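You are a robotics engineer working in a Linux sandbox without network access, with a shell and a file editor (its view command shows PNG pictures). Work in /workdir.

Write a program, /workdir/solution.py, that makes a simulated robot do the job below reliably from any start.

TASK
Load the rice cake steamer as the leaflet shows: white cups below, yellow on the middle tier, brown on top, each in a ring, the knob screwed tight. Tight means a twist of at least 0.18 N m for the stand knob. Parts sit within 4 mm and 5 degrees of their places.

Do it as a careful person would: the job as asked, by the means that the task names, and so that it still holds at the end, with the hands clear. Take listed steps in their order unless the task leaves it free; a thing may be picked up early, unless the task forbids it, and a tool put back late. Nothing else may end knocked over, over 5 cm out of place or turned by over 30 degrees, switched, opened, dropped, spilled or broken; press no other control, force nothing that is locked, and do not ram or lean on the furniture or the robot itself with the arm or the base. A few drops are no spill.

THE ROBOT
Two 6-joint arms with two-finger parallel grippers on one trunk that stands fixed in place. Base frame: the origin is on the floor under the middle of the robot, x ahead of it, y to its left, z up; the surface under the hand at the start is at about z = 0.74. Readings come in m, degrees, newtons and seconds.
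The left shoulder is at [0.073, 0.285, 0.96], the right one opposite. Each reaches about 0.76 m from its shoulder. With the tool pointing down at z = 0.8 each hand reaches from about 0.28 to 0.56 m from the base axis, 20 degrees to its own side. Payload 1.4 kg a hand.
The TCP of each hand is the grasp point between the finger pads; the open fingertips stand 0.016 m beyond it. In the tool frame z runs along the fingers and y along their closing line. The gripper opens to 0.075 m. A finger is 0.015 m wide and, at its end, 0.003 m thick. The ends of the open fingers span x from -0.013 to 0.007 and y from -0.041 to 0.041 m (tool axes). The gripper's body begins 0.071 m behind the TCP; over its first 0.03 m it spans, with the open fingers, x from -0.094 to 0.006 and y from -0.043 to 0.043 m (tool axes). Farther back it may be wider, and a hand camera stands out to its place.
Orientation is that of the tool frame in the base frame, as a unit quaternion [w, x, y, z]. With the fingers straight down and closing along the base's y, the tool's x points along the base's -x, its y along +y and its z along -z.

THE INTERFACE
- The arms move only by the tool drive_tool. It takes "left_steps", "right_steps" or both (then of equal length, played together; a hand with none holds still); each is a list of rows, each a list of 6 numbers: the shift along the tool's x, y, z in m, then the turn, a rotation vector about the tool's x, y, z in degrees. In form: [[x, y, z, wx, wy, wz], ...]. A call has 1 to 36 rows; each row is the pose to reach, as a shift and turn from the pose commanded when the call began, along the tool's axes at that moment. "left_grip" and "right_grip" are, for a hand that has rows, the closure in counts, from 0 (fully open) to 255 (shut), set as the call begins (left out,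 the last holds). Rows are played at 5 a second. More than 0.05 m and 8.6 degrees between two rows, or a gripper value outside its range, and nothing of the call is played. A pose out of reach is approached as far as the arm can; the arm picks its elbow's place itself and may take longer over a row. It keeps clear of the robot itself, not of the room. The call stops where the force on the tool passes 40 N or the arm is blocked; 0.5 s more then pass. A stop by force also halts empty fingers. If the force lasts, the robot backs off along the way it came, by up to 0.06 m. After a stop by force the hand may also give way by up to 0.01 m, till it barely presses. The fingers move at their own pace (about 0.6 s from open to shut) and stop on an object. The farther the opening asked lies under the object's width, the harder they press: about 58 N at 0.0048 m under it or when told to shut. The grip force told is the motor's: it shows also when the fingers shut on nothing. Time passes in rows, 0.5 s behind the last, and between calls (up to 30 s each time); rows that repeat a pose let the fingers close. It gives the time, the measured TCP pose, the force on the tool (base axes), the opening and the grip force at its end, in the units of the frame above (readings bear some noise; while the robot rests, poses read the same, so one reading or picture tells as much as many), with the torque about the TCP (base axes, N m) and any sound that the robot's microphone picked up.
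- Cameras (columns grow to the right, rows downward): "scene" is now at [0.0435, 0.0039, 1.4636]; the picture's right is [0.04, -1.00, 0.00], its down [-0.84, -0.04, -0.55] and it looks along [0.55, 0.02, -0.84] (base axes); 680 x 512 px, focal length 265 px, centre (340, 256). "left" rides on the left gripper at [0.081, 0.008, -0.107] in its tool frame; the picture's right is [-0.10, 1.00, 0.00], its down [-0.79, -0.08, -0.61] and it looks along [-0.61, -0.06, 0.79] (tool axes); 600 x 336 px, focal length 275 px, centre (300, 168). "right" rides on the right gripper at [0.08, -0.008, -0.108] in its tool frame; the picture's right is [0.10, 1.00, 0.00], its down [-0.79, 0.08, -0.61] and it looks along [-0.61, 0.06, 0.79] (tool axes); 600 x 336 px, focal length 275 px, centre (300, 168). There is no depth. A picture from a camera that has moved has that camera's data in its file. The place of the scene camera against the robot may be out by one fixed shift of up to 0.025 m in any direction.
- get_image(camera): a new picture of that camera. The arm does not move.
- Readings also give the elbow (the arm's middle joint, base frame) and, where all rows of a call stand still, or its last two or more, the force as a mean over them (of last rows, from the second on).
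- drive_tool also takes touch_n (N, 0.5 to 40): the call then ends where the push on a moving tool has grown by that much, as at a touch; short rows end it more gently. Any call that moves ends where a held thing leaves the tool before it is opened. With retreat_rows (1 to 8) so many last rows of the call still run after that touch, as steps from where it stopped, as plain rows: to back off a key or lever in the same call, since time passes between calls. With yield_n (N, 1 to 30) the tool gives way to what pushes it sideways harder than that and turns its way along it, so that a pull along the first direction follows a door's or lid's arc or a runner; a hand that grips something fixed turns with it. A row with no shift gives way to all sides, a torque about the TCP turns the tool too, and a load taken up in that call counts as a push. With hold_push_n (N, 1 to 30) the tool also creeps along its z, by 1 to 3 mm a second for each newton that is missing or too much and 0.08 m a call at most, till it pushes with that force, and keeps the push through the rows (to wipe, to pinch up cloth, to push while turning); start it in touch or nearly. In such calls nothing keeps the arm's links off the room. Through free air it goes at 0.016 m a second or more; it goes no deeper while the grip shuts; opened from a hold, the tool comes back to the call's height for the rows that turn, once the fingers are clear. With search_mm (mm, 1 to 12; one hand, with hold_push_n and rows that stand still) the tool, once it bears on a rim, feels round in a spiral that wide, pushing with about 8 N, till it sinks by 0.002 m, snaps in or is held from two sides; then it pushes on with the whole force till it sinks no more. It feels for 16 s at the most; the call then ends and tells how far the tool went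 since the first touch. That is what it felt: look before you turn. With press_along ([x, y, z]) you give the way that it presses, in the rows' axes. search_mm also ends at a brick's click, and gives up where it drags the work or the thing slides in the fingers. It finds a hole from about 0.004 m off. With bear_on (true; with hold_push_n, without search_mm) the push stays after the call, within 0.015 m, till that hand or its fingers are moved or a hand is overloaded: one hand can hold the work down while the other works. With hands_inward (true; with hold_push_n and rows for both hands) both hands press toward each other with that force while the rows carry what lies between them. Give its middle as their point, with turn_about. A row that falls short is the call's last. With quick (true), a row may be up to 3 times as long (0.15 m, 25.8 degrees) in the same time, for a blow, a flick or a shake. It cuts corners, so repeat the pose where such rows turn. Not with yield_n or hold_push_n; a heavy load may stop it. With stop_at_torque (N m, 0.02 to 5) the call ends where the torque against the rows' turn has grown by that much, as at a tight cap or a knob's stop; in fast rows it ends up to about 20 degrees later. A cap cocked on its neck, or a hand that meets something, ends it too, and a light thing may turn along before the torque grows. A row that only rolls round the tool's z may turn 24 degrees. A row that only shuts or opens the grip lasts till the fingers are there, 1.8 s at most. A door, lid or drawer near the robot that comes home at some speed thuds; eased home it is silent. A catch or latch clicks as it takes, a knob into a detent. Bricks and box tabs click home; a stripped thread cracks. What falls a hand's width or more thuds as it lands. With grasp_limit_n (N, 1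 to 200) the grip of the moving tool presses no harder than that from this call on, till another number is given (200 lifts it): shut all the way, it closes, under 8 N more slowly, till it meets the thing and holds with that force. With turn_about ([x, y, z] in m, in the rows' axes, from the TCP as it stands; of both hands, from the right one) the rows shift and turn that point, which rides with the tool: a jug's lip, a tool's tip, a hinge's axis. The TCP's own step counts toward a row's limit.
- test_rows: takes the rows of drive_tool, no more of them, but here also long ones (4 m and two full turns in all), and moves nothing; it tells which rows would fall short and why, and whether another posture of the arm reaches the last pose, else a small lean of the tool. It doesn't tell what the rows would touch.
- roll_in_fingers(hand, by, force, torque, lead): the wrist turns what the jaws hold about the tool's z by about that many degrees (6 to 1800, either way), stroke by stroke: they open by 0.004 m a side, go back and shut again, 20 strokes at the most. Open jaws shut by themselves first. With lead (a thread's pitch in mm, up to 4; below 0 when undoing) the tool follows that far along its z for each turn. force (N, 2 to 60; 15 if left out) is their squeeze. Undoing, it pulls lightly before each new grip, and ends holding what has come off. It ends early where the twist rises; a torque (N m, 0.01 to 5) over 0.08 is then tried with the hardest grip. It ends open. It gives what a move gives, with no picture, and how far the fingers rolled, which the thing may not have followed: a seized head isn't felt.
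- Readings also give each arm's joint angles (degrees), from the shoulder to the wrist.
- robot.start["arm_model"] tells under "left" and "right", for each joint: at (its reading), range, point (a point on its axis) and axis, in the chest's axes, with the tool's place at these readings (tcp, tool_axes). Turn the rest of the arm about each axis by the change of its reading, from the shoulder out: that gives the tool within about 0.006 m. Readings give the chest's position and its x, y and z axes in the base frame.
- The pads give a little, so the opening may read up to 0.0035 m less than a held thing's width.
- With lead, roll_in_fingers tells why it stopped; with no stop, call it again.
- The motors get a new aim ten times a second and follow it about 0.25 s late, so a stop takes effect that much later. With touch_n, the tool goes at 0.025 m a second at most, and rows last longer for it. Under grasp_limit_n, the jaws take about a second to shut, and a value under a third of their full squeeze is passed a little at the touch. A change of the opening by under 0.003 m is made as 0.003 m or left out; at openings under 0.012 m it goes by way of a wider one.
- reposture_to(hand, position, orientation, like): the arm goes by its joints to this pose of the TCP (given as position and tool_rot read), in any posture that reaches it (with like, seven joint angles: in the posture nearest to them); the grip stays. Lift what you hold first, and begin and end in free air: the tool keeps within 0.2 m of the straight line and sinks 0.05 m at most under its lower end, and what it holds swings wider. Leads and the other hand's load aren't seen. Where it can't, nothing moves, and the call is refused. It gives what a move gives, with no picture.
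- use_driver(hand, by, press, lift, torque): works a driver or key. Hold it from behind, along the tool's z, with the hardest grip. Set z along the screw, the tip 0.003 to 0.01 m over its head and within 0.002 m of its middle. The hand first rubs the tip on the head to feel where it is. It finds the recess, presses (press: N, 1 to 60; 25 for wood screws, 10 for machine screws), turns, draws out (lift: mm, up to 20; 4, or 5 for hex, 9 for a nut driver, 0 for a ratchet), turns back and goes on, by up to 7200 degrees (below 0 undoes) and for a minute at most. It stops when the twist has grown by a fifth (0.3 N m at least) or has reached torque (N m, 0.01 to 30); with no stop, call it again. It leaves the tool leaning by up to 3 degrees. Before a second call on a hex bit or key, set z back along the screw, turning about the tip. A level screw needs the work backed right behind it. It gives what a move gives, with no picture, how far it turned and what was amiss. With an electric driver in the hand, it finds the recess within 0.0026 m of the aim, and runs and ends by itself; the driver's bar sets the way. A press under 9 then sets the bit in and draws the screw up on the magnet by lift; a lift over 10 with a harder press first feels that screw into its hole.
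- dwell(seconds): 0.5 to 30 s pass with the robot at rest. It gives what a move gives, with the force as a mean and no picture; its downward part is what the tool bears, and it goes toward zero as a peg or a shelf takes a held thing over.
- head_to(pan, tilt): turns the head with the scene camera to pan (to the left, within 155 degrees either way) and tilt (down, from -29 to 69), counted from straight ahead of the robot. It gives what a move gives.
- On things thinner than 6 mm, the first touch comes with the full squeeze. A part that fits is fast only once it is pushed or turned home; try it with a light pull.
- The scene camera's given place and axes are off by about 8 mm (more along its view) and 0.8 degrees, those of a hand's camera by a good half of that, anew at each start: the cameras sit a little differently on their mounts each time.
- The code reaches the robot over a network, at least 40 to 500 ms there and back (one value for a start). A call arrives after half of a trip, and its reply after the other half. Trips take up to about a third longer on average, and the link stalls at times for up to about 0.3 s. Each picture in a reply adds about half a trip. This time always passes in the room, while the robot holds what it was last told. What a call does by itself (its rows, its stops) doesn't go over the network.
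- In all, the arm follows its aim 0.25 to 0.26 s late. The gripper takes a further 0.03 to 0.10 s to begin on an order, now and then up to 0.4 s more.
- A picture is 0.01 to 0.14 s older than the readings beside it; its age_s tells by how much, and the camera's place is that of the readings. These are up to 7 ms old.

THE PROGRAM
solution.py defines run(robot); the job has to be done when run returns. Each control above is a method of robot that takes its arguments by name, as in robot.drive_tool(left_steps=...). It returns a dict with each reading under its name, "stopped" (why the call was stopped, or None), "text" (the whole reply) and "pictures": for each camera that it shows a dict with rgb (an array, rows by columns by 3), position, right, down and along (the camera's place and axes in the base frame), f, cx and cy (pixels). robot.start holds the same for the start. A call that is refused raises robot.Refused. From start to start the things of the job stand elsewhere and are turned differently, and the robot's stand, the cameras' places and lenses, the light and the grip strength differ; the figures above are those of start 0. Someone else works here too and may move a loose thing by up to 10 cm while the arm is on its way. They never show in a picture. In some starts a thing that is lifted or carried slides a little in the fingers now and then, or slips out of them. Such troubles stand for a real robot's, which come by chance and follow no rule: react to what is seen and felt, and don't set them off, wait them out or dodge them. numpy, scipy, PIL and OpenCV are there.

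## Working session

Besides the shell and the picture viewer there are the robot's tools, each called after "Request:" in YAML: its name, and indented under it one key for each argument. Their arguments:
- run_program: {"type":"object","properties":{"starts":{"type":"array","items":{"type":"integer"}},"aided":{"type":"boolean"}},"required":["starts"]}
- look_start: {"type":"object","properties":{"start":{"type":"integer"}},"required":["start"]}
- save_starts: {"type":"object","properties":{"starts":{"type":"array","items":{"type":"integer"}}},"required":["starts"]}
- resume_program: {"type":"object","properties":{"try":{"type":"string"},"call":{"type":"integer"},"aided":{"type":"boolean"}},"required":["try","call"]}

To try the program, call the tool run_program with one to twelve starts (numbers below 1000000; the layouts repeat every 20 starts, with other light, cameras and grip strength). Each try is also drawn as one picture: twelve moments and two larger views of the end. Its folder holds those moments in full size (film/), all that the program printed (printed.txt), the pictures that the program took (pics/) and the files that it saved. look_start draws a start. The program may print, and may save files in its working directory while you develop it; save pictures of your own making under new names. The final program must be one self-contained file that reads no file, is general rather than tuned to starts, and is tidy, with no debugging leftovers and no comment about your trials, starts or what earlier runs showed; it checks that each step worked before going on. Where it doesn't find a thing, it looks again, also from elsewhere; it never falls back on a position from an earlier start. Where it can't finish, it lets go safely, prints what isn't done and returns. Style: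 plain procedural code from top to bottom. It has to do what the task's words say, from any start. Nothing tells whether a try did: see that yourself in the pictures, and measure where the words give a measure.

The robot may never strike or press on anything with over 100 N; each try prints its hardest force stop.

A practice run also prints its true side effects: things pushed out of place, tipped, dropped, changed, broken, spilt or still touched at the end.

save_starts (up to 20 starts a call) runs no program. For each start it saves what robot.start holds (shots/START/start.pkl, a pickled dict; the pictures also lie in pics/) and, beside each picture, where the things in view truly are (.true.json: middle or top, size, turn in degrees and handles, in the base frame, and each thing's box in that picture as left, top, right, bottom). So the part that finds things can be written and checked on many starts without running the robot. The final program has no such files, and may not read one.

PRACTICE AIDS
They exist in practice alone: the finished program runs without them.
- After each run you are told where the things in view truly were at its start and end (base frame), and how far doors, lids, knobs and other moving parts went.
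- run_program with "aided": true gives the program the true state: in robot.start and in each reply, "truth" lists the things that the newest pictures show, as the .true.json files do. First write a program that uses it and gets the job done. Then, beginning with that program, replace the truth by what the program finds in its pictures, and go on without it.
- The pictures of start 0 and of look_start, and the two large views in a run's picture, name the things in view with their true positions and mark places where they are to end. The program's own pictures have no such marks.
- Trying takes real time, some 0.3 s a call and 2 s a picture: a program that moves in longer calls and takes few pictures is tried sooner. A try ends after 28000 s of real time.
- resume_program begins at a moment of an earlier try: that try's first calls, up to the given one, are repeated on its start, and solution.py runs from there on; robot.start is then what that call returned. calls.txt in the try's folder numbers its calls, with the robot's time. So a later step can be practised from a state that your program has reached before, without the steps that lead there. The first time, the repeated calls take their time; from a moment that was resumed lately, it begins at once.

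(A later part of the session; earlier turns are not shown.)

```bash
cd /workdir; cat parts/40_move.py parts/60_plan.py
```

```text
# ---------------------------------------------------------------- moving

def read_place(reply, hand):
    w, x, y, z = reply[hand + "_tool_rot"]
    return np.array(reply[hand + "_position"]), Rotation.from_quat([x, y, z, w]).as_matrix()


def read_joints(reply, hand):
    """The motors' angles, refined by the finer reading of the TCP's place."""
    p, R = read_place(reply, hand)
    q = np.array(reply[hand + "_joint angles"])[[0, 1, 3, 4, 5, 6]] * [1, 1, 1, 1, -1, -1] + [0, 0, 0, 0, 90, 0]
    if hand == "left":
        q *= [-1, 1, 1, 1, -1, -1]
    places = forward(hand, q + np.vstack([np.zeros(6), 0.01 * np.eye(6)]))[0]
    slopes = (places[1:] - places[0]).T / 0.01
    return q + slopes.T @ np.linalg.solve(slopes @ slopes.T + 1e-6 * np.eye(3), p - places[0])


def new_arm(start, hand):
    q = read_joints(start, hand)
    p, R = forward(hand, q)
    view = make_view(start["pictures"][hand])
    mount = R.T @ (view["p"] - p), R.T @ view["R"]
    return {"hand": hand, "q": q, "aim": q, "aim_known": False, "errors": np.zeros(13), "told_mount": mount,
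            "mount": mount, "lag": JOINT_LAG.copy(), "nudge": 0.75 * JOINT_LAG, "opening": FULL_OPENING,
            "held": None, "reply": start}


def take_readings(job, reply):
    for hand, arm in job["arms"].items():
        q = read_joints(reply, hand)
        arm["aim"] = arm["aim"] if arm["aim_known"] else q
        arm.update(q=q - JOINT_GIVE * (arm["aim"] - q), opening=reply[hand + "_opening"], reply=reply)


def drive(job, arm, aims, opening=None, **options):
    """Play motor aims as rows. False where the robot cut the call short."""
    hand, aims = arm["hand"], list(aims)
    if opening is not None:
        options[hand + "_grip"] = int(np.clip(round(255 * (1 - opening / FULL_OPENING)), 0, 255))
    while aims:
        p0, R0 = forward(hand, arm["aim"])
        rows, last = [np.zeros(6)], arm["aim"]
        while aims and len(rows) <= 36 and np.linalg.norm(rows[-1][3:]) < 100:
            for share in (1, 0.5, 0.25, 0.1, 0.02):
                aim = last + share * (aims[0] - last)
                p, R = forward(hand, aim)
                row = np.r_[R0.T @ (p - p0), to_rotvec(R0.T @ R)]
                if np.linalg.norm((row - rows[-1])[:3]) < 0.049 and np.linalg.norm((row - rows[-1])[3:]) < 8.5:
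                    break
            if share == 1:
                aims.pop(0)
            rows.append(row)
            last = aim
        reply = job["robot"].drive_tool(**{hand + "_steps": np.array(rows[1:]).tolist()}, **options)
        cut_short = reply["stopped"] or "as far as the arm can" in reply["text"]
        arm.update(aim=last, aim_known=arm["aim_known"] and not cut_short)
        take_readings(job, reply)
        if cut_short:
            return False
    return True


def reset_aim(job, arm):
    """In free air, set the motors' aim to a known value."""
    q = np.clip(arm["q"], JOINT_LOW, JOINT_HIGH)
    p, R = forward(arm["hand"], q)
    x, y, z, w = Rotation.from_matrix(R).as_quat().tolist()
    try:
        reply = job["robot"].reposture_to(hand=arm["hand"], position=p.tolist(), orientation=[w, x, y, z])
    except job["robot"].Refused:
        return
    arm.update(aim=q, aim_known=not reply["stopped"])
    take_readings(job, reply)


def point_slopes(arm, point, q):
    """Where a point of the tool is, and how it moves with each joint."""
    p, R = true_place(arm, q + np.vstack([np.zeros(6), 0.01 * np.eye(6)]))
    places = p + R @ point
    return places[0], (places[1:] - places[0]) / 0.01


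def bearing_aim(arm, q):
    """The motor aims that bear the held thing, or press it down, at the angles q, friction aside."""
    held = arm["held"]
    if held is None:
        return q.copy()
    lift = WEIGHTS[held["kind"]] - held.get("press", 0)
    return q + JOINT_SOFTNESS * lift * np.degrees(point_slopes(arm, held["p"], q)[1][:, 2])


def lags(arm, q):
    """How far each joint stays behind its aim on its way back and forth; the shoulder's friction grows with the reach."""
    p, R = forward(arm["hand"], q)
    reach = flat_distance(p + R @ [-0.04, 0, -0.1], SHOULDER[arm["hand"]])
    return arm["lag"] * [1, (reach + 0.04) / 0.46, 1, 1, 1, 1]


def paced(arm, path):
    """Add rows to a path where the elbow is nearly straight: there the links catch up with the motors only slowly."""
    path = np.vstack([arm["q"], path])
    links = inverse(arm["hand"], *true_place(arm, path))
    bend = np.maximum(np.minimum(path[:, 2], links[:, 2]) - STRAIGHT_ELBOW, 10)
    change = abs(np.diff(links - path, axis=0)).max(1) + abs(np.diff(4.5 / np.sin(np.radians(bend))))
    rows = np.r_[0, np.cumsum(np.maximum(change, 1))]
    times = np.linspace(0, rows[-1], int(rows[-1] + 1.7))[1:]
    return np.stack([np.interp(times, rows, angles) for angles in path.T], 1)


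def follow(job, arm, path, opening=None, **options):
    """Follow motor angles, leading each joint by the lag that its friction causes."""
    path = paced(arm, path)
    steps = np.diff(np.vstack([arm["q"], path]), axis=0)
    lead, aims = np.clip(arm["aim"] - bearing_aim(arm, arm["q"]), *lags(arm, arm["q"])), []
    for q, step in zip(path, steps):
        lead = np.clip(lead + 6 * step, *lags(arm, q))
        aims.append(np.clip(bearing_aim(arm, q) + lead, JOINT_LOW - 1.5, JOINT_HIGH + 1.5))
    done = drive(job, arm, aims + aims[-1:] * 2, opening, **options)
    if done and arm["aim_known"] and arm["held"] is None and np.linalg.norm(steps.sum(0)) > 25:
        ratio = (arm["aim"] - arm["q"]) / lags(arm, arm["q"])
        slid = (np.outer([-1, 1], steps[-3:].sum(0)) > 0.5) & (ratio > 0)
        arm["lag"] = np.clip(arm["lag"] * (1 + 0.15 * slid * (ratio - 1)) / JOINT_LAG, 0.5, 1.7) * JOINT_LAG
    return done


def eased(start, end, rows):
    """Rows from start to end that begin and end gently."""
    pace = np.minimum(np.minimum(np.arange(rows) + 0.7, rows - np.arange(rows) - 0.6), 2.5)
    return start + (np.cumsum(pace) / pace.sum())[:, None] * (end - start)


def travel(job, arm, goal, opening=None):
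    """Go to a pose by a clear route, once the other arm is out of the way."""
    other = job["arms"]["left" if arm["hand"] == "right" else "right"]
    if goal is not PARK[arm["hand"]] and not park(job, other):
        return False
    if not arm["aim_known"]:
        reset_aim(job, arm)
    route = plan_route(job, arm, goal)
    if route is None:
        return False
    stride = 0.042 if arm["held"] is None else 0.032
    legs = [eased(a, b, int(leg_length(a, b) / stride + 2.8)) for a, b in zip(route, route[1:]) if leg_length(a, b) > 0.001]
    polar = np.vstack(legs + [route[-1]])
    return follow(job, arm, joints_for(arm, from_polar(arm["hand"], polar)), opening)


def straight(job, arm, goal, stride=0.012, opening=None):
    """Go to a nearby pose in a straight line."""
    start = true_pose(arm)
    goal = np.r_[goal[:3], start[3] + wrap(goal[3] - start[3]), goal[4:]]
    rows = int(max(np.linalg.norm(goal[:3] - start[:3]) / stride, np.linalg.norm(goal[3:] - start[3:]) / 5) + 2.5)
    return follow(job, arm, joints_for(arm, eased(start, goal, rows)), opening)


def slack(arm):
    """The motor aims that leave every joint where it is, in the middle of its friction."""
    return bearing_aim(arm, arm["q"]) + lags(arm, arm["q"]).mean(0)


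def landing(arm, point, q, z):
    """Where a point of the tool comes down to the height z if the shoulder alone lowers the arm."""
    place, slopes = point_slopes(arm, point, q)
    return place if z is None else place + slopes[1] * (z - place[2]) / slopes[1, 2]


def swung_up(arm, pose, height):
    """The pose from which the shoulder alone lowers the arm by this height to a given pose."""
    q = joints_for(arm, pose)
    q[1] += height / point_slopes(arm, GRIP_POINT, q)[1][1, 2]
    return pose_of(*true_place(arm, q))


def trim(job, arm, point, target, tolerance, sinking=False):
    """Bring a point of the tool over a target with the two wrist joints, each with a run-up against its friction."""
    rest = slack(arm)
    for attempt in range(10):
        here, *moved = [landing(arm, point, arm["q"] + 0.1 * step, target[2] if sinking else None)[:2]
                        for step in np.vstack([np.zeros(6), np.eye(6)[3:5]])]
        if flat_distance(here, target) < tolerance * (1 + attempt // 3 / 2):
            return True
        slopes = (np.array(moved) - here) / 0.1
        change = np.linalg.solve(slopes.T, target[:2] - here)
        if abs(change).max() > 4.5:
            return False
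        joints = 3 + np.flatnonzero(abs(change) * np.linalg.norm(slopes, axis=1) > tolerance / 2)
        way, goal = np.sign(change[joints - 3]), arm["q"][joints] + change[joints - 3]
        rest[3:5] = slack(arm)[3:5]
        side, back, final = (way > 0).astype(int), rest.copy(), rest.copy()
        aim = bearing_aim(arm, arm["q"])[joints] + change[joints - 3]
        back[joints], final[joints] = aim - 1.3 * way + arm["lag"][1 - side, joints], aim + arm["nudge"][side, joints]
        if not drive(job, arm, [back] * 2 + [final] * 3):
            return False
        arm["nudge"][side, joints] += 0.6 * np.clip(goal - arm["q"][joints], -0.7, 0.7)
    return False


def sink(job, arm, point, z, beyond=0.8):
    """Lower the arm by its shoulder alone till a point of the tool is at the height z or rests on something."""
    for push in (beyond, beyond + 1.0):
        place, slopes = point_slopes(arm, point, arm["q"])
        start, shoulder, lag = slack(arm), bearing_aim(arm, arm["q"])[1], lags(arm, arm["q"])[1, 1]
        start[1] = max(arm["aim"][1], shoulder + 0.7 * lag)
        end = np.r_[start[0], shoulder + (z - place[2]) / slopes[1, 2] + lag + push, start[2:]]
        if not drive(job, arm, list(np.linspace(start, end, 6)) + [end]) or point_slopes(arm, point, arm["q"])[0][2] < z + 0.002:
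            break
    return point_slopes(arm, point, arm["q"])[0]


def settle(job, arm):
    """Wait till the arm is at rest."""
    for _ in range(5):
        before = true_place(arm)[0]
        take_readings(job, job["robot"].dwell(seconds=0.5))
        if np.linalg.norm(true_place(arm)[0] - before) < 0.0003:
            break


def look(job, arm):
    """A picture from the resting hand's camera, placed where that camera really is."""
    settle(job, arm)
    view = make_view(job["robot"].get_image(camera=arm["hand"])["pictures"][arm["hand"]])
    p, R = true_place(arm)
    return dict(view, p=p + R @ arm["mount"][0], R=R @ arm["mount"][1], q=arm["q"])


def look_from_head(job):
    view = make_view(job["robot"].get_image(camera="scene")["pictures"]["scene"])
    return dict(view, p=view["p"] + job["head_error"][:3], R=from_rotvec(job["head_error"][3:]) @ view["R"])


def park(job, arm):
    return np.linalg.norm(true_pose(arm)[:3] - PARK[arm["hand"]][:3]) < 0.03 or travel(job, arm, PARK[arm["hand"]])


# ---------------------------------------------------------------- choosing a grip

def pose_at(point, angles, tool_point=GRIP_POINT):
    """The poses with these angles that put a point of the tool at a point of the room."""
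    angles = np.asarray(angles, float)
    R = axes_of(np.concatenate([np.zeros(angles.shape), angles], -1))
    return np.concatenate([point - R @ tool_point, angles], -1)


def rate_poses(job, arm, poses, opening, skip=None, lift=HOVER):
    """A mark for each working pose, from its room to move and its gap to other things; under 0 is unfit."""
    marks, points, cylinders = np.full(len(poses), -9.0), hand_points(arm["hand"], opening), obstacles(job, skip)
    room = np.minimum(joint_room(arm, poses), joint_room(arm, raised(poses, lift)) + 1)
    fit, tips = room > 0, points[:, 2] > -0.005
    if fit.any():
        gap = np.minimum(clearance(job, arm, poses[fit], points[~tips], cylinders),
                         clearance(job, arm, raised(poses[fit], 0.008), points[tips], cylinders))
        marks[fit] = np.minimum(np.minimum(room[fit] / 10, 1), np.minimum((gap - 0.002) / 0.01, 1))
    return marks


def rate_grips(job, arm, poses, opening, skip=None, lift=HOVER):
    """As rate_poses, but marked down: an awkward hand, a camera over the robot's own base, a pose like one that has failed."""
    marks = rate_poses(job, arm, poses, opening, skip, lift)
    heading, tilt = wrap(poses[:, 3] - bearing(poses - np.r_[SHOULDER[arm["hand"]], 0, 0, 0])), poses[:, 4]
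    favour = 1 - abs(heading) / 900 - abs(tilt - 5) / 150 - 0.3 * (tilt > 35)
    favour *= np.where((poses[:, :3] + axes_of(poses) @ arm["mount"][0])[:, 0] < 0.17, 0.3, 1)
    for hand, pose in job["failures"]:
        alike = (np.linalg.norm(poses[:, :3] - pose[:3], axis=1) < 0.02) & (hand == arm["hand"])
        favour *= 1 - alike * np.where(abs(wrap(poses[:, 3] - pose[3])) + abs(tilt - pose[4]) < 30, 0.5, 0.1)
    return marks * np.where(marks > 0, np.maximum(favour, 0.01), 1)


def grip_table(job, arm, point, opening, skip=None, lift=HOVER):
    """Poses that grip at a point, and their marks, in rows of one tilt and columns of one heading."""
    tilt, heading = np.meshgrid(TILTS, HEADINGS, indexing="ij")
    poses = pose_at(point, np.dstack([bearing(point - SHOULDER[arm["hand"]]) + heading, tilt, 0 * tilt]))
    return poses, rate_grips(job, arm, poses.reshape(-1, 6), opening, skip, lift).reshape(tilt.shape)


def best_grips(job, arm, point, kind, thing=None, lift=HOVER):
    """For each tilt, the best pose for taking or leaving a thing that is gripped at this point, and its mark."""
    poses, marks = grip_table(job, arm, point, OPENINGS[kind], thing, lift)
    return poses[np.arange(len(TILTS)), marks.argmax(1)], marks.max(1)


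def any_grip(job, arm, thing):
    """The best angles to grip a thing across its width however it lies, so that the hand can right it, and their mark."""
    heading, tilt = (grid.ravel() for grid in np.meshgrid(np.arange(0, 360, 6.0), np.arange(-180, 180, 5.0)))
    angles = pose_of(np.zeros(3), thing["R"] @ turn(2, heading) @ turn(1, -tilt) @ DOWN)[:, 3:]
    fit = (angles[:, 1] >= TILTS[0]) & (angles[:, 1] <= TILTS[-1] + 11) & (abs(angles[:, 2]) < 13)
    marks = rate_grips(job, arm, pose_at(grip_place(thing), angles[fit]), OPENINGS[thing["kind"]], thing)
    marks *= (1 - abs(angles[fit, 2]) / 60) / (1 + (np.maximum(abs(tilt[fit] - 10) - 25, 0) / 30) ** 2)
    return angles[fit][marks.argmax()], marks.max()


def grip_place(thing):
    return thing["p"] + GRIP_HEIGHTS[thing["kind"]] * thing["R"][:, 2]


def standing_grip(kind, spot):
    """Where a thing is gripped that stands upright on a spot."""
    return spot + UP * (HEIGHTS[kind] + GRIP_HEIGHTS[kind])


def best_pair(takes, leaves):
    """The mark of the best tilt for taking a thing and leaving it, and the angles for both."""
    marks = np.minimum(takes[1], leaves[1])
    return marks.max(), takes[0][marks.argmax(), 3:], leaves[0][marks.argmax(), 3:]


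def spot_cost(job, spot, near):
    """A place's distance from a given one, and more for lying close to the table's front edge."""
    return flat_distance(spot, near) + 2 * max(0.08 - from_front(job, spot), 0)


def free_spots(job, near, radius, count):
    """Clear places of some radius on the mat, the nearest to a given place first."""
    X, Y = np.meshgrid(GRID_X[::12], GRID_Y[::12], indexing="ij")
    room = job["mat"][::12, ::12] - 0.012
    for x, y, size, _ in obstacles(job):
        room = np.minimum(room, np.hypot(X - x, Y - y) - size - 0.02)
    spots = np.c_[X[room > radius], Y[room > radius], np.full((room > radius).sum(), MAT_Z)]
    return sorted(spots, key=lambda spot: spot_cost(job, spot, near))[:count]


def plan_move(job, things, seats):
    """The best move of one of these things to one of the seats {name: place}, or to a stop on the mat, or None.

    It is (arm, thing, angles to take it, angles to leave it, the seat's name or None, the place).
    """
    if not things:
        return None
    kind, arms = things[0]["kind"], job["arms"]
    takes = {(hand, i): best_grips(job, arms[hand], grip_place(thing), kind, thing) for hand in HANDS for i, thing in enumerate(things)}
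    leaves = {(hand, name): best_grips(job, arms[hand], standing_grip(kind, seat), kind, lift=0.035) for hand in HANDS for name, seat in seats.items()}
    ease = {name: max(leaves[hand, name][1].max() for hand in HANDS) for name in seats}
    options = []
    for (hand, i), take in takes.items():
        for name, seat in seats.items():
            mark, first, last = best_pair(take, leaves[hand, name])
            if mark > max(0.1, min(0.45, 0.8 * ease[name], 0.8 * max(takes[h, i][1].max() for h in HANDS))):
                options.append((mark - 1.5 * ease[name], (arms[hand], things[i], first, last, name, seat)))
    for spot in [] if options else free_spots(job, np.array([0.42, 0.02]), CUP_R, 40):
        there = {hand: best_grips(job, arms[hand], standing_grip(kind, spot), kind) for hand in HANDS}
        onward = max(best_pair(there[hand], leave)[0] for (hand, _), leave in leaves.items())
        for (hand, i), take in takes.items():
            mark, first, last = best_pair(take, there[hand])
            if min(mark, onward) > 0:
                options.append((min(mark, onward) + 0.2 * (mark + onward), (arms[hand], things[i], first, last, None, spot)))
        if options and max(option[0] for option in options) > 0.95:
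            break
    return max(options, key=lambda option: option[0])[1] if options else None
```

```bash
cd /workdir; cat parts/55_find.py
```

```text
# ---------------------------------------------------------------- finding the loose things

def on_table(job):
    """The part of the grid where loose things can be."""
    grid = np.dstack(np.meshgrid(GRID_X, GRID_Y, indexing="ij"))
    return (job["mat"] > -0.25) & (grid[..., 0] < job["back"] - 0.02) & (from_front(job, grid) > -0.035)


def batter_colour(view, cup):
    """The colour inside a cup, or None where it is no batter's."""
    inside = cup["p"] + np.vstack([circle(r, 0, 12) for r in (0.004, 0.009, 0.014)]) @ cup["R"].T
    rgb = sample(view["rgb"], project(view, inside)[None])[0] + 6
    tints = np.log(rgb[:, :2] / rgb[:, 1:]) * [2, 1]
    gaps = np.linalg.norm(TINTS * [2, 1] - np.median(tints, 0), axis=2).min(0)
    uneven = np.percentile(np.linalg.norm(tints - np.median(tints, 0), axis=1), 70)
    too_dark = gaps.argmin() == 0 and np.median(rgb) < 0.9 * np.median(view["rgb"])
    return None if gaps.min() + 2 * uneven > 0.7 or too_dark else COLOURS[gaps.argmin()]


def darkness(view, knobs):
    """How much darker the picture is at each of these places than all round it."""
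    def brightness(radius):
        return sample(view["rgb"].max(2) + 5, project(view, knobs[:, None] + circle(radius, -0.012, 10)))

    return 1 - np.percentile(brightness(0.006), 40, axis=1) / np.maximum(np.percentile(brightness(0.034), 35, axis=1), 1)


def resting_poses(job, height):
    """Every pose in which a thing can stand: on the mat, on the table, or leaning over the mat's edge."""
    X, Y = np.meshgrid(GRID_X, GRID_Y, indexing="ij")
    mat, outward = job["mat"], -np.dstack(np.gradient(job["mat"], GRID))
    centres, axes = [], []
    for where, z, slope in ((mat > -0.01, MAT_Z, 0), (mat < -0.01, TABLE_Z, 0), (abs(mat + 0.02) < 0.025, 0.745, 0.38)):
        where &= on_table(job)
        centres.append(np.c_[X[where], Y[where], np.full(where.sum(), z + height)])
        axes.append(np.c_[slope * outward[where], np.ones(where.sum())])
    axes = np.vstack(axes)
    return np.vstack(centres), axes / np.linalg.norm(axes, axis=1)[:, None]


def in_sight(job, view, points):
    """Which of the points lie in the picture, and neither on a plate nor behind the loaded stand."""
    pixels, seen = project(view, points), in_picture(view, points, 8)
    for tier in job["things"]:
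        if tier["kind"] == "tier":
            seen &= np.hypot(*(points - tier["p"]).T[:2]) > PLATE_R + 0.005
    for z in np.linspace(MAT_Z + 0.025, job["top"]["p"][2] + (CUP_H if job["filled"] else 0.008), 4):
        seen &= np.hypot(*(onto_plane(view, pixels, UP * z) - job["top"]["p"]).T[:2]) > PLATE_R
    return seen


def table_poses(job, view, kind):
    """The resting poses of a cup or the knob that a picture could show."""
    centres, axes = resting_poses(job, HEIGHTS[kind])
    seen = in_sight(job, view, centres)
    return centres[seen], axes[seen]


def stand_poses(job):
    """Poses in which a cup may come to rest on the top plate, clear of the filled rings: upright or leaning."""
    g = np.arange(-0.09, 0.09, 0.003)
    places = job["top"]["p"] + np.array([(x, y, CUP_H) for x in g for y in g if 0.025 < np.hypot(x, y) < 0.09])
    for ring in job["filled"]:
        places = places[np.hypot(*(places - ring_place(job, ring)).T[:2]) > 0.03]
    axes = np.vstack([UP, circle(0.3, 0.954, 8), circle(0.6, 0.8, 10)])
    return np.vstack([places + UP * (0.001 + 0.017 * np.hypot(*axis[:2])) for axis in axes]), np.repeat(axes, len(places), 0)


def find_loose(view, kind, centres, axes):
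    """The cups or knobs that a picture seems to show in or near any of these poses, the likeliest first."""
    seen = (facing(view, centres, axes) > SIDE_ON) & (np.linalg.norm(view["p"] - centres, axis=1) < (0.4 if "q" in view else 1.5))
    centres, axes, found = centres[seen], axes[seen], []
    marks = np.full(len(centres) + 1, -1.0)
    for i in range(0, len(centres), 8000):
        part = slice(i, min(i + 8000, len(centres)))
        marks[part] = outline_marks(view, kind, centres[part], axes[part], "q" in view, 24)
        if kind == "knob":
            marks[part] *= np.clip(darkness(view, centres[part]) / 0.4, 0, 1)
    for _ in range(22 if kind == "cup" else 4):
        best = marks.argmax()
        if marks[best] < 0.15:
            break
        marks[:-1][np.hypot(*(centres - centres[best]).T[:2]) < 0.04] = -1
        thing = fit_outline(view, kind, centres[best], axes_along(axes[best]), 0.003, 3 if axes[best, 2] > 0.99 else 8)
        thing["colour"] = batter_colour(view, thing) if kind == "cup" else None
        if (thing["colour"] or kind == "knob") and shows_batter(view, thing["p"], thing["R"]):
            found.append(thing)
    return sorted(found, key=lambda thing: -thing["mark"])


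def beyond_fingers(view, points):
    """Which points are close to a hand's camera, in the part of its picture that the hand does not cover."""
    inside = in_picture(view, points, 20) & (project(view, points)[:, 1] < view["c"][1] - 15)
    return inside & (np.linalg.norm(view["p"] - points, axis=1) < 0.33)


def find_leaning(job, view):
    """An unlisted cup that a close picture shows leaning away from the camera, its batter out of sight, or None."""
    centres, axes = table_poses(job, view, "cup")
    fit = beyond_fingers(view, centres) & (facing(view, centres, axes) < 2 * SIDE_ON) & (axes[:, 2] < 0.99)
    for cup in loose(job, "cup"):
        fit &= np.hypot(*(centres - cup["p"]).T[:2]) > 0.04
    if not fit.any():
        return None
    best = np.flatnonzero(fit)[whole_parts(view, centres[fit], axes[fit], True, 12)[0].mean(2).min(0).argmax()]
    cup = fit_outline(view, "cup", centres[best], axes_along(axes[best]), 0.003, 8, whole=True)
    weakest = whole_parts(view, cup["p"][None], cup["R"][None, :, 2], False, 24)[0].mean(2).min()
    return cup if cup["mark"] > FAIR and weakest > 0.2 else None


def find_fallen(job, view):
    """The cup that a close picture shows most clearly lying on its side, on the table or on the top plate, or None."""
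    X, Y = np.meshgrid(GRID_X[::2], GRID_Y[::2], indexing="ij")
    mat, plate = job["mat"][::2, ::2], job["top"]["p"]
    ground = np.where(np.hypot(X - plate[0], Y - plate[1]) < PLATE_R, plate[2] + 0.002, np.where(mat > -0.004, MAT_Z, TABLE_Z))
    middles = np.dstack([X, Y, ground + 0.021])[on_table(job)[::2, ::2]]
    middles = middles[beyond_fingers(view, middles)]
    middles = middles[in_sight(job, view, middles) | (middles[:, 2] > MAT_Z + 0.03)]
    if len(middles) == 0:
        return None
    small = {"rgb": cv2.pyrDown(view["rgb"]), "f": view["f"] / 2, "c": view["c"] / 2, "p": view["p"], "R": view["R"]}
    axes, found = circle(0.983, 0.182, 16), []
    marks = np.array([whole_marks(small, middles + CUP_H / 2 * axis, axis, True, 12) for axis in axes])
    for _ in range(8):
        way, best = np.unravel_index(marks.argmax(), marks.shape)
        marks[:, np.hypot(*(middles - middles[best]).T[:2]) < 0.025] = -1
        cup = fit_outline(view, "cup", middles[best] + CUP_H / 2 * axes[way], axes_along(axes[way]), 0.003, 8)
        rim = onto_plane(view, project(view, middle_of(cup)), middles[best] - 0.007 * UP) + CUP_H / 2 * UP
        standing = fit_outline(view, "cup", rim, np.eye(3), [0.008, 0.008, 0.004], 2)
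        if cup["mark"] > max(FAIR + 0.03, standing["mark"] - 0.03) and abs(lean(cup["R"]) - 80) < 14:
            found.append(cup)
    return max(found, key=lambda cup: cup["mark"], default=None)


def loose(job, kind, colour=None):
    return [thing for thing in job["things"] if thing["kind"] == kind and colour in (None, thing.get("colour"))]


def is_fallen(thing):
    return thing["kind"] == "cup" and lean(thing["R"]) > FALLEN


def forget(job, thing):
    job["things"] = [other for other in job["things"] if other is not thing]


def cups_left(job, colour):
    """How many cups of a colour have yet to go on the stand."""
    level = COLOURS.index(colour)
    return 0 if level < job["level"] else 4 - len(job["filled"]) * (level == job["level"])


def missing(job):
    """What has yet to go on the stand and is not listed on the table."""
    cups = [colour for colour in COLOURS if len(loose(job, "cup", colour)) < cups_left(job, colour)]
    return cups + ["knob"] * (not loose(job, "knob")) + ["tier"] * (len(loose(job, "tier")) < 2 - job["level"])


def notice(job, view, kinds=("cup",)):
    """Bring the list of loose things up to date with a picture. True if it shows one that was not listed there."""
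    fresh = False
    for kind in kinds:
        for seen in find_loose(view, kind, *table_poses(job, view, kind)):
            near = [thing for thing in job["things"] if thing["kind"] != "tier" and flat_distance(thing["p"], seen["p"]) < 0.035]
            if seen["mark"] > SURE and not near and not (kind == "knob" and loose(job, "knob")):
                job["things"].append(seen)
                fresh = True
            elif seen["mark"] > 0.6 and near and np.linalg.norm(seen["p"] - view["p"]) < 0.3:
                if near[0].get("colour") == seen["colour"] and not is_fallen(near[0]):
                    near[0].update(p=seen["p"], R=seen["R"], lost=False)
    return fresh


def list_cup(job, cup):
    """List a cup, if one was found, as the next of those missing, in place of any listed there."""
    if cup is not None:
        for other in loose(job, "cup"):
            if flat_distance(middle_of(other), middle_of(cup)) < 0.03:
                forget(job, other)
        job["things"] += [dict(cup, colour=colour) for colour in missing(job)[:1] if colour in COLOURS]


def notice_stray(job, view):
    """List a cup that a close picture shows out of its ring on the stand, or on its side."""
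    colour = COLOURS[job["level"]]
    strays = [cup for cup in find_loose(view, "cup", *stand_poses(job)) if cup["mark"] > SURE and cup["colour"] == colour
              and all(flat_distance(cup["p"], ring_place(job, ring)) > 0.025 for ring in job["filled"])]
    list_cup(job, strays[0] if strays else find_fallen(job, view))


def notice_tier(job, view, place):
    """List a tier that a close picture shows near a place, unless it is listed already."""
    for reach in (0.04, 0.11):
        seen = find_plate(view, np.r_[place[:2], MAT_Z], reach=reach, spread=[0.05, 0.05, 0.01], least=9)
        if seen and seen["p"][2] < MAT_Z + 0.015 and all(flat_distance(seen["p"], plate["p"]) > 0.1 for plate in [job["top"]] + loose(job, "tier")):
            job["things"].append({"kind": "tier", "p": seen["p"], "R": seen["R"]})


def nearer_arms(job, place):
    return sorted(job["arms"].values(), key=lambda arm: flat_distance(SHOULDER[arm["hand"]], place))


def look_at(job, target, distance=0.22, heading=None, tilt=None):
    """A close picture of a place from the nearer hand that can see it, or None."""
    for arm in nearer_arms(job, target):
        pose = viewpoint(job, arm, target, distance, heading, tilt)
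        if pose is not None and travel(job, arm, pose, FULL_OPENING):
            return look(job, arm)
    return None


def search_places(job, first):
    """Places all over the mat and along its edges: those near a given place first, or else those beyond the other cups."""
    X, Y = np.meshgrid(GRID_X[30::65], GRID_Y[30::80], indexing="ij")
    near = (job["mat"][30::65, 30::80] > -0.09) & (X < job["back"][30::80])
    middle = np.mean([thing["p"] for thing in job["things"] if thing["kind"] != "tier"] or [job["top"]["p"]], 0) + [0.2, 0, 0]
    return sorted(np.c_[X[near], Y[near], np.full(near.sum(), MAT_Z + 0.02)], key=lambda p: flat_distance(p, (first + [middle])[0]))


def see_top(job, view):
    """Correct the top plate's pose by a picture. False if the picture does not show enough of it."""
    top = job["top"]
    for reach, spread, holes in ((0.012, 0.003, 5), (0.11, 0.03, 9)):
        seen = find_plate(view, top["p"], top["R"], reach, [spread, spread, 0.0015], 0.7, holes)
        if seen and abs(seen["p"][2] - top["p"][2]) < 0.006 and (seen["holes"] >= 9 or abs(bearing((top["R"].T @ seen["R"])[:, 0])) < 3):
            top.update(p=seen["p"], R=turn(2, bearing(seen["R"][:, 0])))
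            return True
    shift = few_holes(view, top) if "q" in view else None
    if shift is not None:
        top["p"] = top["p"] + top["R"][:, :2] @ shift
    return shift is not None


def find_stand(job, arm):
    """Look for the stand from high up all round its last place, without tilting what the hand holds."""
    heading, tilt, side = to_polar(arm["hand"], true_pose(arm))[3:] if arm["held"] else np.zeros(3)
    places = np.r_[job["top"]["p"][:2], 0.975] + np.vstack([circle(0.09, 0, 5), circle(0.19, 0, 7)])
    poses = [np.r_[p, bearing(p - SHOULDER[arm["hand"]]) + heading, tilt, side] for p in places]
    poses.sort(key=lambda pose: flat_distance(pose[:3] + axes_of(pose) @ [-0.08, 0, 0.16], job["top"]["p"]))
    found, clutter = False, job["clutter"]
    if true_pose(arm)[2] < 0.95:
        rise(job, arm, 0.96 - true_pose(arm)[2])
    job["clutter"] = clutter + [(*job["top"]["p"][:2], 0.11, POST_TOP)]
    for pose in poses:
        if not found and joint_room(arm, pose) > 2 and travel(job, arm, pose):
            found = see_top(job, look(job, arm))
    job["clutter"] = clutter
    return found


def keep_hidden(job, former):
    """List again what the head does not show, where there is no doubt about it. Gives the places of the rest."""
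    unseen = [thing for thing in former if all(flat_distance(thing["p"], other["p"]) > 0.025 for other in job["things"])]
    for kind, colour, count in [("knob", None, 1)] + [("cup", colour, cups_left(job, colour)) for colour in COLOURS]:
        alike = [thing for thing in unseen if thing["kind"] == kind and thing.get("colour") == colour]
        if len(alike) + len(loose(job, kind, colour)) == count:
            job["things"] += [thing for thing in alike if not thing.get("lost")]
    unseen.sort(key=lambda thing: not thing.get("lost"))
    return [thing["p"] for thing in unseen if not any(thing is other for other in job["things"])]


def survey(job):
    """List the loose things anew: from the head, and from the hands for whatever the head does not show."""
    for arm in job["arms"].values():
        park(job, arm)
    head = look_from_head(job)
    if job["surveys"] and not see_top(job, head):
        find_stand(job, nearer_arms(job, job["top"]["p"])[0])
    discs = [p for p in steel_discs(job, head, 3) if flat_distance(p, job["top"]["p"]) > 0.13]
    former = job["things"]
    kept = [tier for tier in loose(job, "tier") if any(flat_distance(p, tier["p"]) < 0.02 for p in discs) and not tier.get("lost")]
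    kept += [cup for cup in former if is_fallen(cup) and not cup.get("lost")]
    job.update(things=kept, stale=False, surveys=job["surveys"] + 1, clutter=[(0.4, 0.0, 1.0, MAT_Z + 0.05)])
    notice(job, head, ("cup", "knob"))
    likely = [p for p in discs * ("tier" in missing(job)) if all(flat_distance(p, tier["p"]) > 0.025 for tier in loose(job, "tier"))]
    likely += keep_hidden(job, former)
    for count, place in enumerate(likely + likely[:1] * 2 + search_places(job, likely), job["surveys"]):
        view = look_at(job, place, heading=(-60, 0, 60)[count % 3], tilt=-10) if missing(job) else None
        if view is not None:
            if "tier" in missing(job):
                notice_tier(job, view, place)
            notice(job, view, ("cup", "knob"))
            if set(missing(job)) & set(COLOURS):
                list_cup(job, find_leaning(job, view))
            if job["surveys"] > 1 and set(missing(job)) & set(COLOURS):
                notice_stray(job, view)
    job["clutter"] = []
    return not missing(job)
```

```bash
cd /workdir; cat parts/70_cups.py parts/90_run.py
```

```text
# ---------------------------------------------------------------- taking and leaving

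def grip_on(arm, z):
    """The point on the pads' middle line that is at the height z."""
    p, R = true_place(arm)
    return GRIP_POINT + UP * (z - (p + R @ GRIP_POINT)[2]) / R[2, 2]


def held_place(arm):
    p, R = true_place(arm)
    return p + R @ arm["held"]["p"], R @ arm["held"]["R"]


def hold(arm, thing):
    """Note how a thing lies in the hand."""
    p, R = true_place(arm)
    arm["held"] = dict(thing, p=R.T @ (thing["p"] - p), R=R.T @ thing["R"])


def holding(job, arm):
    """Whether the fingers still hold their thing; if it is gone, the table has to be surveyed again."""
    if arm["held"] is not None and abs(arm["opening"] - WIDTHS[arm["held"]["kind"]]) > 0.005:
        job["things"].append(dict(arm["held"], p=np.r_[held_place(arm)[0][:2], MAT_Z + HEIGHTS[arm["held"]["kind"]]], R=np.eye(3), lost=True))
        arm["held"], job["stale"] = None, True
    return arm["held"] is not None


def rise(job, arm, height=HOVER):
    """Go straight up, as far as the arm reaches."""
    poses = [raised(true_pose(arm), height * share) for share in (1, 0.8, 0.6, 0.4)]
    return straight(job, arm, next((pose for pose in poses if joint_room(arm, pose) > 0), poses[-1]))


def let_go(job, arm, opening):
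    arm["held"] = None
    drive(job, arm, [slack(arm)] * 4, opening=opening)


def grip(job, arm, force):
    """Shut the fingers till they press on something."""
    for _ in range(3):
        drive(job, arm, [arm["aim"]] * 2, opening=0, grasp_limit_n=force)
        if arm["reply"][arm["hand"] + "_finger_force"] > 0.5 * min(force, 30):
            break


def shut_on(job, arm, thing):
    """Shut the fingers on a thing and lift it; where they miss, open them and draw back."""
    before = arm["opening"]
    drive(job, arm, [slack(arm)])
    grip(job, arm, GRIP_FORCES[thing["kind"]])
    hold(arm, thing)
    forget(job, thing)
    if holding(job, arm):
        arm["held"]["p"][1] -= grip_place(arm["held"])[1]
    else:
        let_go(job, arm, before)
    rise(job, arm)
    return holding(job, arm)


def see_again(view, thing, spread, tilt=4, least=FAIR):
    """Correct a thing's pose by a close picture. False if it is not there."""
    if thing["kind"] == "tier":
        seen = find_plate(view, thing["p"], thing["R"], 3 * spread, spread, tilt)
    else:
        seen = fit_outline(view, thing["kind"], thing["p"], thing["R"], [spread, spread, min(spread, 0.003 + tilt / 4000)], tilt)
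    if seen is None or seen.get("mark", 1) < least:
        return False
    thing.update(p=seen["p"], R=seen["R"])
    return True


def find_again(job, view, thing, spread):
    """Correct a thing's pose by a close picture; where it is not there, the table has to be surveyed again."""
    colour = thing.get("colour")
    if see_again(view, thing, spread):
        if thing["kind"] == "knob" and lean(thing["R"]) < LEANING and abs(thing["p"][2] - MAT_Z - KNOB_H) < 0.0055:
            thing["p"] = onto_plane(view, project(view, thing["p"]), UP * (MAT_Z + KNOB_H))
        if colour is None or not shows_batter(view, thing["p"], thing["R"]) or batter_colour(view, thing) in (None, colour):
            return True
    job["stale"] = thing["lost"] = True
    if colour is not None:
        notice_stray(job, view)
    return False


def close_in(job, arm, thing, angles):
    """Bring the open fingers round a thing, looking at it from above and once more from between them."""
    opening = OPENINGS[thing["kind"]]
    if not travel(job, arm, raised(pose_at(grip_place(thing), angles), HOVER), opening=opening):
        return False
    view = look(job, arm)
    job["stale"] |= notice(job, view)
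    if not find_again(job, view, thing, 0.007):
        return False
    for _ in range(3):
        pose = pose_at(grip_place(thing), angles)
        if rate_poses(job, arm, pose[None], opening, thing)[0] < 0:
            break
        if flat_distance(true_pose(arm), pose) > 0.008:
            straight(job, arm, raised(pose, 0.03))
        if not straight(job, arm, pose) or not find_again(job, look(job, arm), thing, 0.004):
            break
        place = grip_place(thing)
        if abs(grip_on(arm, place[2])[2]) < 0.006 and trim(job, arm, grip_on(arm, place[2]), place, 0.002):
            return True
        rise(job, arm, 0.025)
    rise(job, arm)
    return False


def take(job, arm, thing, angles):
    """Pick a thing up, and note the pose where that fails."""
    pose = pose_at(grip_place(thing), angles)
    if close_in(job, arm, thing, angles) and shut_on(job, arm, thing):
        return True
    job["failures"].append((arm["hand"], pose))
    return False


def see_held(arm, view):
    """Correct how a thing lies in the hand, in which it may have slid."""
    p, R = held_place(arm)
    thing = dict(arm["held"], p=p, R=R)
    seen = see_again(view, thing, 0.003, 6, FAINT) or see_again(view, thing, 0.007, 15, FAINT)
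    hold(arm, thing)
    return seen


def upright_pose(job, arm, point, target, angles, opening):
    """The pose that puts a point of the held thing at a target, with that thing as upright as the arm can hold it."""
    R = axes_of(np.r_[0, 0, 0, angles])
    correction = -to_rotvec(axes_along(R @ arm["held"]["R"][:, 2]))
    poses = np.array([pose_at(target, pose_of(target, from_rotvec(share * correction) @ R)[3:], point) for share in (1, 0.75, 0.5, 0.25, 0)])
    marks = rate_poses(job, arm, poses, opening, lift=0.02)
    return poses[np.argmax(marks >= min(0.25, marks.max()))]


def foot_of(arm):
    """The middle of the held thing's underside, in tool axes."""
    return arm["held"]["p"] - HEIGHTS[arm["held"]["kind"]] * arm["held"]["R"][:, 2]


def set_down(job, arm, spot, angles):
    """Stand the held thing on the mat, or lay it there if it leans too far."""
    held, foot, height = arm["held"], foot_of(arm), HEIGHTS[arm["held"]["kind"]]
    pose = upright_pose(job, arm, foot, spot, angles, OPENINGS[held["kind"]])
    R = axes_of(pose) @ held["R"]
    slope = np.sin(np.radians(lean(R)))
    edge = max((PLATE_R if held["kind"] == "tier" else FOOT_R) * slope, CUP_R * slope - height * R[2, 2])
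    if not travel(job, arm, raised(pose, HOVER + edge / 2)) or not straight(job, arm, raised(pose, edge + 0.006)) or not holding(job, arm):
        job["failures"].append((arm["hand"], pose))
        return
    place = np.r_[sink(job, arm, foot, spot[2] + edge)[:2], spot[2]]
    let_go(job, arm, OPENINGS[held["kind"]])
    job["things"].append(dict(held, p=place + UP * height, R=turn(2, bearing(R[:, 0])), lost=lean(R) > FALLEN))
    job["stale"] |= lean(R) > FALLEN
    rise(job, arm)


def put_aside(job, arm):
    """Stand whatever the hand holds on a clear place near by, as upright as the arm can."""
    for _ in range(3):
        if not holding(job, arm):
            return
        kind, here, options = arm["held"]["kind"], true_pose(arm), []
        for spot in free_spots(job, here, PLATE_R if kind == "tier" else CUP_R, 100):
            poses, marks = grip_table(job, arm, standing_grip(kind, spot), OPENINGS[kind])
            leans = np.degrees(np.arccos(np.clip(axes_of(poses)[..., 2, :] @ arm["held"]["R"][:, 2], -1, 1)))
            worth = np.where(marks > 0.05, np.minimum(marks, 0.5) - leans / 50 - abs(wrap(poses[..., 3] - here[3])) / 2000, -np.inf)
            options.append((worth.max() - spot_cost(job, spot, here), spot, poses.reshape(-1, 6)[worth.argmax(), 3:]))
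        worth, spot, angles = max(options, key=lambda option: option[0], default=(-np.inf, None, None))
        if worth > -np.inf:
            set_down(job, arm, spot, angles)


def best_hand(job, thing):
    """The arm that can best grip a thing however it lies, with the angles and their mark."""
    return max(((arm, *any_grip(job, arm, thing)) for arm in job["arms"].values()), key=lambda option: option[2])


def stand_up(job, thing):
    """Stand a leaning or fallen thing upright on the mat, or first move a cup that is in the way. False if neither can be done."""
    mover, (arm, angles, mark) = thing, best_hand(job, thing)
    neighbours = [cup for cup in loose(job, "cup") if cup is not thing and flat_distance(cup["p"], thing["p"]) < 0.13]
    for cup in neighbours if mark < 0.08 else []:
        freed, move = best_hand(dict(job, things=[other for other in job["things"] if other is not cup]), thing)[2], best_hand(job, cup)
        if min(freed - 0.05, move[2]) > mark:
            mover, (arm, angles), mark = cup, move[:2], min(freed - 0.05, move[2])
    if mark > 0 and take(job, arm, mover, angles):
        see_held(arm, look(job, arm))
        job["clutter"] = [(*thing["p"][:2], 0.09, TABLE_Z)] * (mover is not thing)
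        put_aside(job, arm)
        job["clutter"] = []
    return mark > 0


def fetch(job, kind, colour, seats):
    """Take a cup or the knob for one of the seats, by way of a stop on the mat where need be.

    Gives the arm that holds it, the seat's name and the angles to leave it, or None.
    """
    idle = 0
    for _ in range(12):
        if job["stale"]:
            survey(job)
        things = loose(job, kind, colour)
        if any(stand_up(job, thing) for thing in things if is_fallen(thing)):
            continue
        plan = plan_move(job, [thing for thing in things if lean(thing["R"]) < LEANING], seats(job))
        if plan is None:
            if not any(stand_up(job, thing) for thing in things if not is_fallen(thing)):
                job["stale"], idle = True, idle + 1
            if idle == 3:
                return None
            continue
        arm, thing, first, last, name, place = plan
        if take(job, arm, thing, first):
            if name is not None:
                return arm, name, last
            set_down(job, arm, place, last)
            put_aside(job, arm)
    return None


# ---------------------------------------------------------------- the cups

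def free_rings(job):
    return {ring: ring_place(job, ring) for ring in range(4) if ring not in job["filled"]}


def put_in_ring(job, arm, ring, angles):
    """Lower the held cup into a ring and let it go."""
    if not travel(job, arm, raised(pose_at(ring_place(job, ring), angles, foot_of(arm)), 0.038)):
        return False
    for _ in range(3):
        view, expected = look(job, arm), ring_place(job, ring)
        if not holding(job, arm) or not see_held(arm, view):
            return False
        if not see_top(job, view):
            find_stand(job, arm)
            return False
        foot, seat = foot_of(arm), ring_place(job, ring)
        pose = upright_pose(job, arm, foot, seat, angles, 0.06)
        if flat_distance(seat, expected) > 0.01 or lean(axes_of(pose) @ arm["held"]["R"]) > 11:
            return False
        straight(job, arm, swung_up(arm, pose, 0.014), stride=0.007)
        if point_slopes(arm, foot, arm["q"])[0][2] > seat[2] + 0.007 and trim(job, arm, foot, seat + UP * 0.0035, 0.001, True):
            end = sink(job, arm, foot, seat[2])
            if holding(job, arm) and flat_distance(end, seat) < 0.0035 and end[2] < seat[2] + 0.008:
                let_go(job, arm, 0.062)
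                job["filled"].append(ring)
                rise(job, arm)
                return True
        rise(job, arm, 0.025)
    return False


def other_ring(job, arm):
    """The best free ring for the held cup at the hand's tilt, with the angles to leave it there, or None."""
    tilt = abs(TILTS - true_pose(arm)[4]).argmin()
    grips = {ring: best_grips(job, arm, seat + UP * CUP_H, "cup", lift=0.035) for ring, seat in free_rings(job).items()}
    ring = max(grips, key=lambda ring: grips[ring][1][tilt])
    return (ring, grips[ring][0][tilt, 3:]) if grips[ring][1][tilt] > 0.3 else None


def check_ring(job, view, ring):
    """Whether a picture shows a cup flat in this ring; None where it cannot tell. A perched cup counts as loose again."""
    rim = ring_place(job, ring) + UP * CUP_H
    cup = fit_outline(view, "cup", rim + UP * 0.001, np.eye(3), 0.003, 8)
    if cup["mark"] < FAIR or facing(view, rim, UP) > 0.87 or not in_picture(view, rim + circle(CUP_R, 0, 12), 0).all():
        return None
    if lean(cup["R"]) < 4.5 and flat_distance(cup["p"], rim) < 0.005:
        return True
    job["filled"].remove(ring)
    job["things"].append(dict(cup, colour=COLOURS[job["level"]]))
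    return False


def confirm_rings(job, rings, view=None):
    """Look at these rings, from one side after the other, till it is clear for each whether its cup sits in it."""
    for heading in (0, 50, -50, 90, -90):
        if rings and view is None:
            view = look_at(job, np.mean([ring_place(job, ring) for ring in rings], 0) + UP * CUP_H / 2, 0.21, heading, 10)
        if view is not None:
            see_top(job, view)
            rings, view = [ring for ring in rings if check_ring(job, view, ring) is None], None
    if rings:
        job.update(filled=[ring for ring in job["filled"] if ring not in rings], stale=True)


def fill_rings(job):
    """Put the four cups of this level's colour into its rings, and look over them all at the end."""
    for _ in range(14):
        fetched = fetch(job, "cup", COLOURS[job["level"]], free_rings)
        if fetched is None:
            return False
        arm, ring, angles = fetched
        if not put_in_ring(job, arm, ring, angles) and holding(job, arm):
            job["failures"].append((arm["hand"], pose_at(ring_place(job, ring) + UP * CUP_H, angles)))
            ring, angles = other_ring(job, arm) or (None, None)
            if ring is not None:
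                put_in_ring(job, arm, ring, angles)
        if ring in job["filled"]:
            confirm_rings(job, [ring], look(job, arm))
        put_aside(job, arm)
        if len(job["filled"]) == 4:
            confirm_rings(job, list(job["filled"]))
        if len(job["filled"]) == 4:
            return True
    return False


# ---------------------------------------------------------------- the job

def new_job(robot):
    return {"robot": robot, "arms": {hand: new_arm(robot.start, hand) for hand in HANDS}, "head_error": np.zeros(6),
            "top": {"p": np.array([2.0, 0.0, MAT_Z]), "R": np.eye(3)}, "level": 0, "filled": [], "things": [],
            "stale": True, "surveys": 0, "failures": [], "clutter": [(0.4, 0.0, 1.0, 0.93)], "back": np.full(len(GRID_Y), 0.6),
            "front": (1, 0.2), "wall": -0.62, "doubt": 0.035}


def find_steamer(job):
    """Find the stand and the tiers, with the head turned another way at each attempt."""
    for pan, tilt in ((15, 58), (8, 55), (22, 60), (15, 52)):
        take_readings(job, job["robot"].head_to(pan=pan, tilt=tilt))
        if calibrate(job):
            return True
    return False


def run(robot):
    job = new_job(robot)
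    steps = [("finding the stand and the tiers", find_steamer), ("the white cups", fill_rings),
             ("the middle tier", add_tier), ("the yellow cups", fill_rings),
             ("the top tier", add_tier), ("the brown cups", fill_rings), ("the knob", fit_knob)]
    try:
        while steps and steps[0][1](job):
            steps.pop(0)
    except robot.Refused as refusal:
        print("The robot refused a move:", refusal)
    for arm in job["arms"].values():
        put_aside(job, arm)
        park(job, arm)
    print("Not done: " + ", ".join(name for name, _ in steps) if steps else "The steamer is loaded and its knob is tight.")
```

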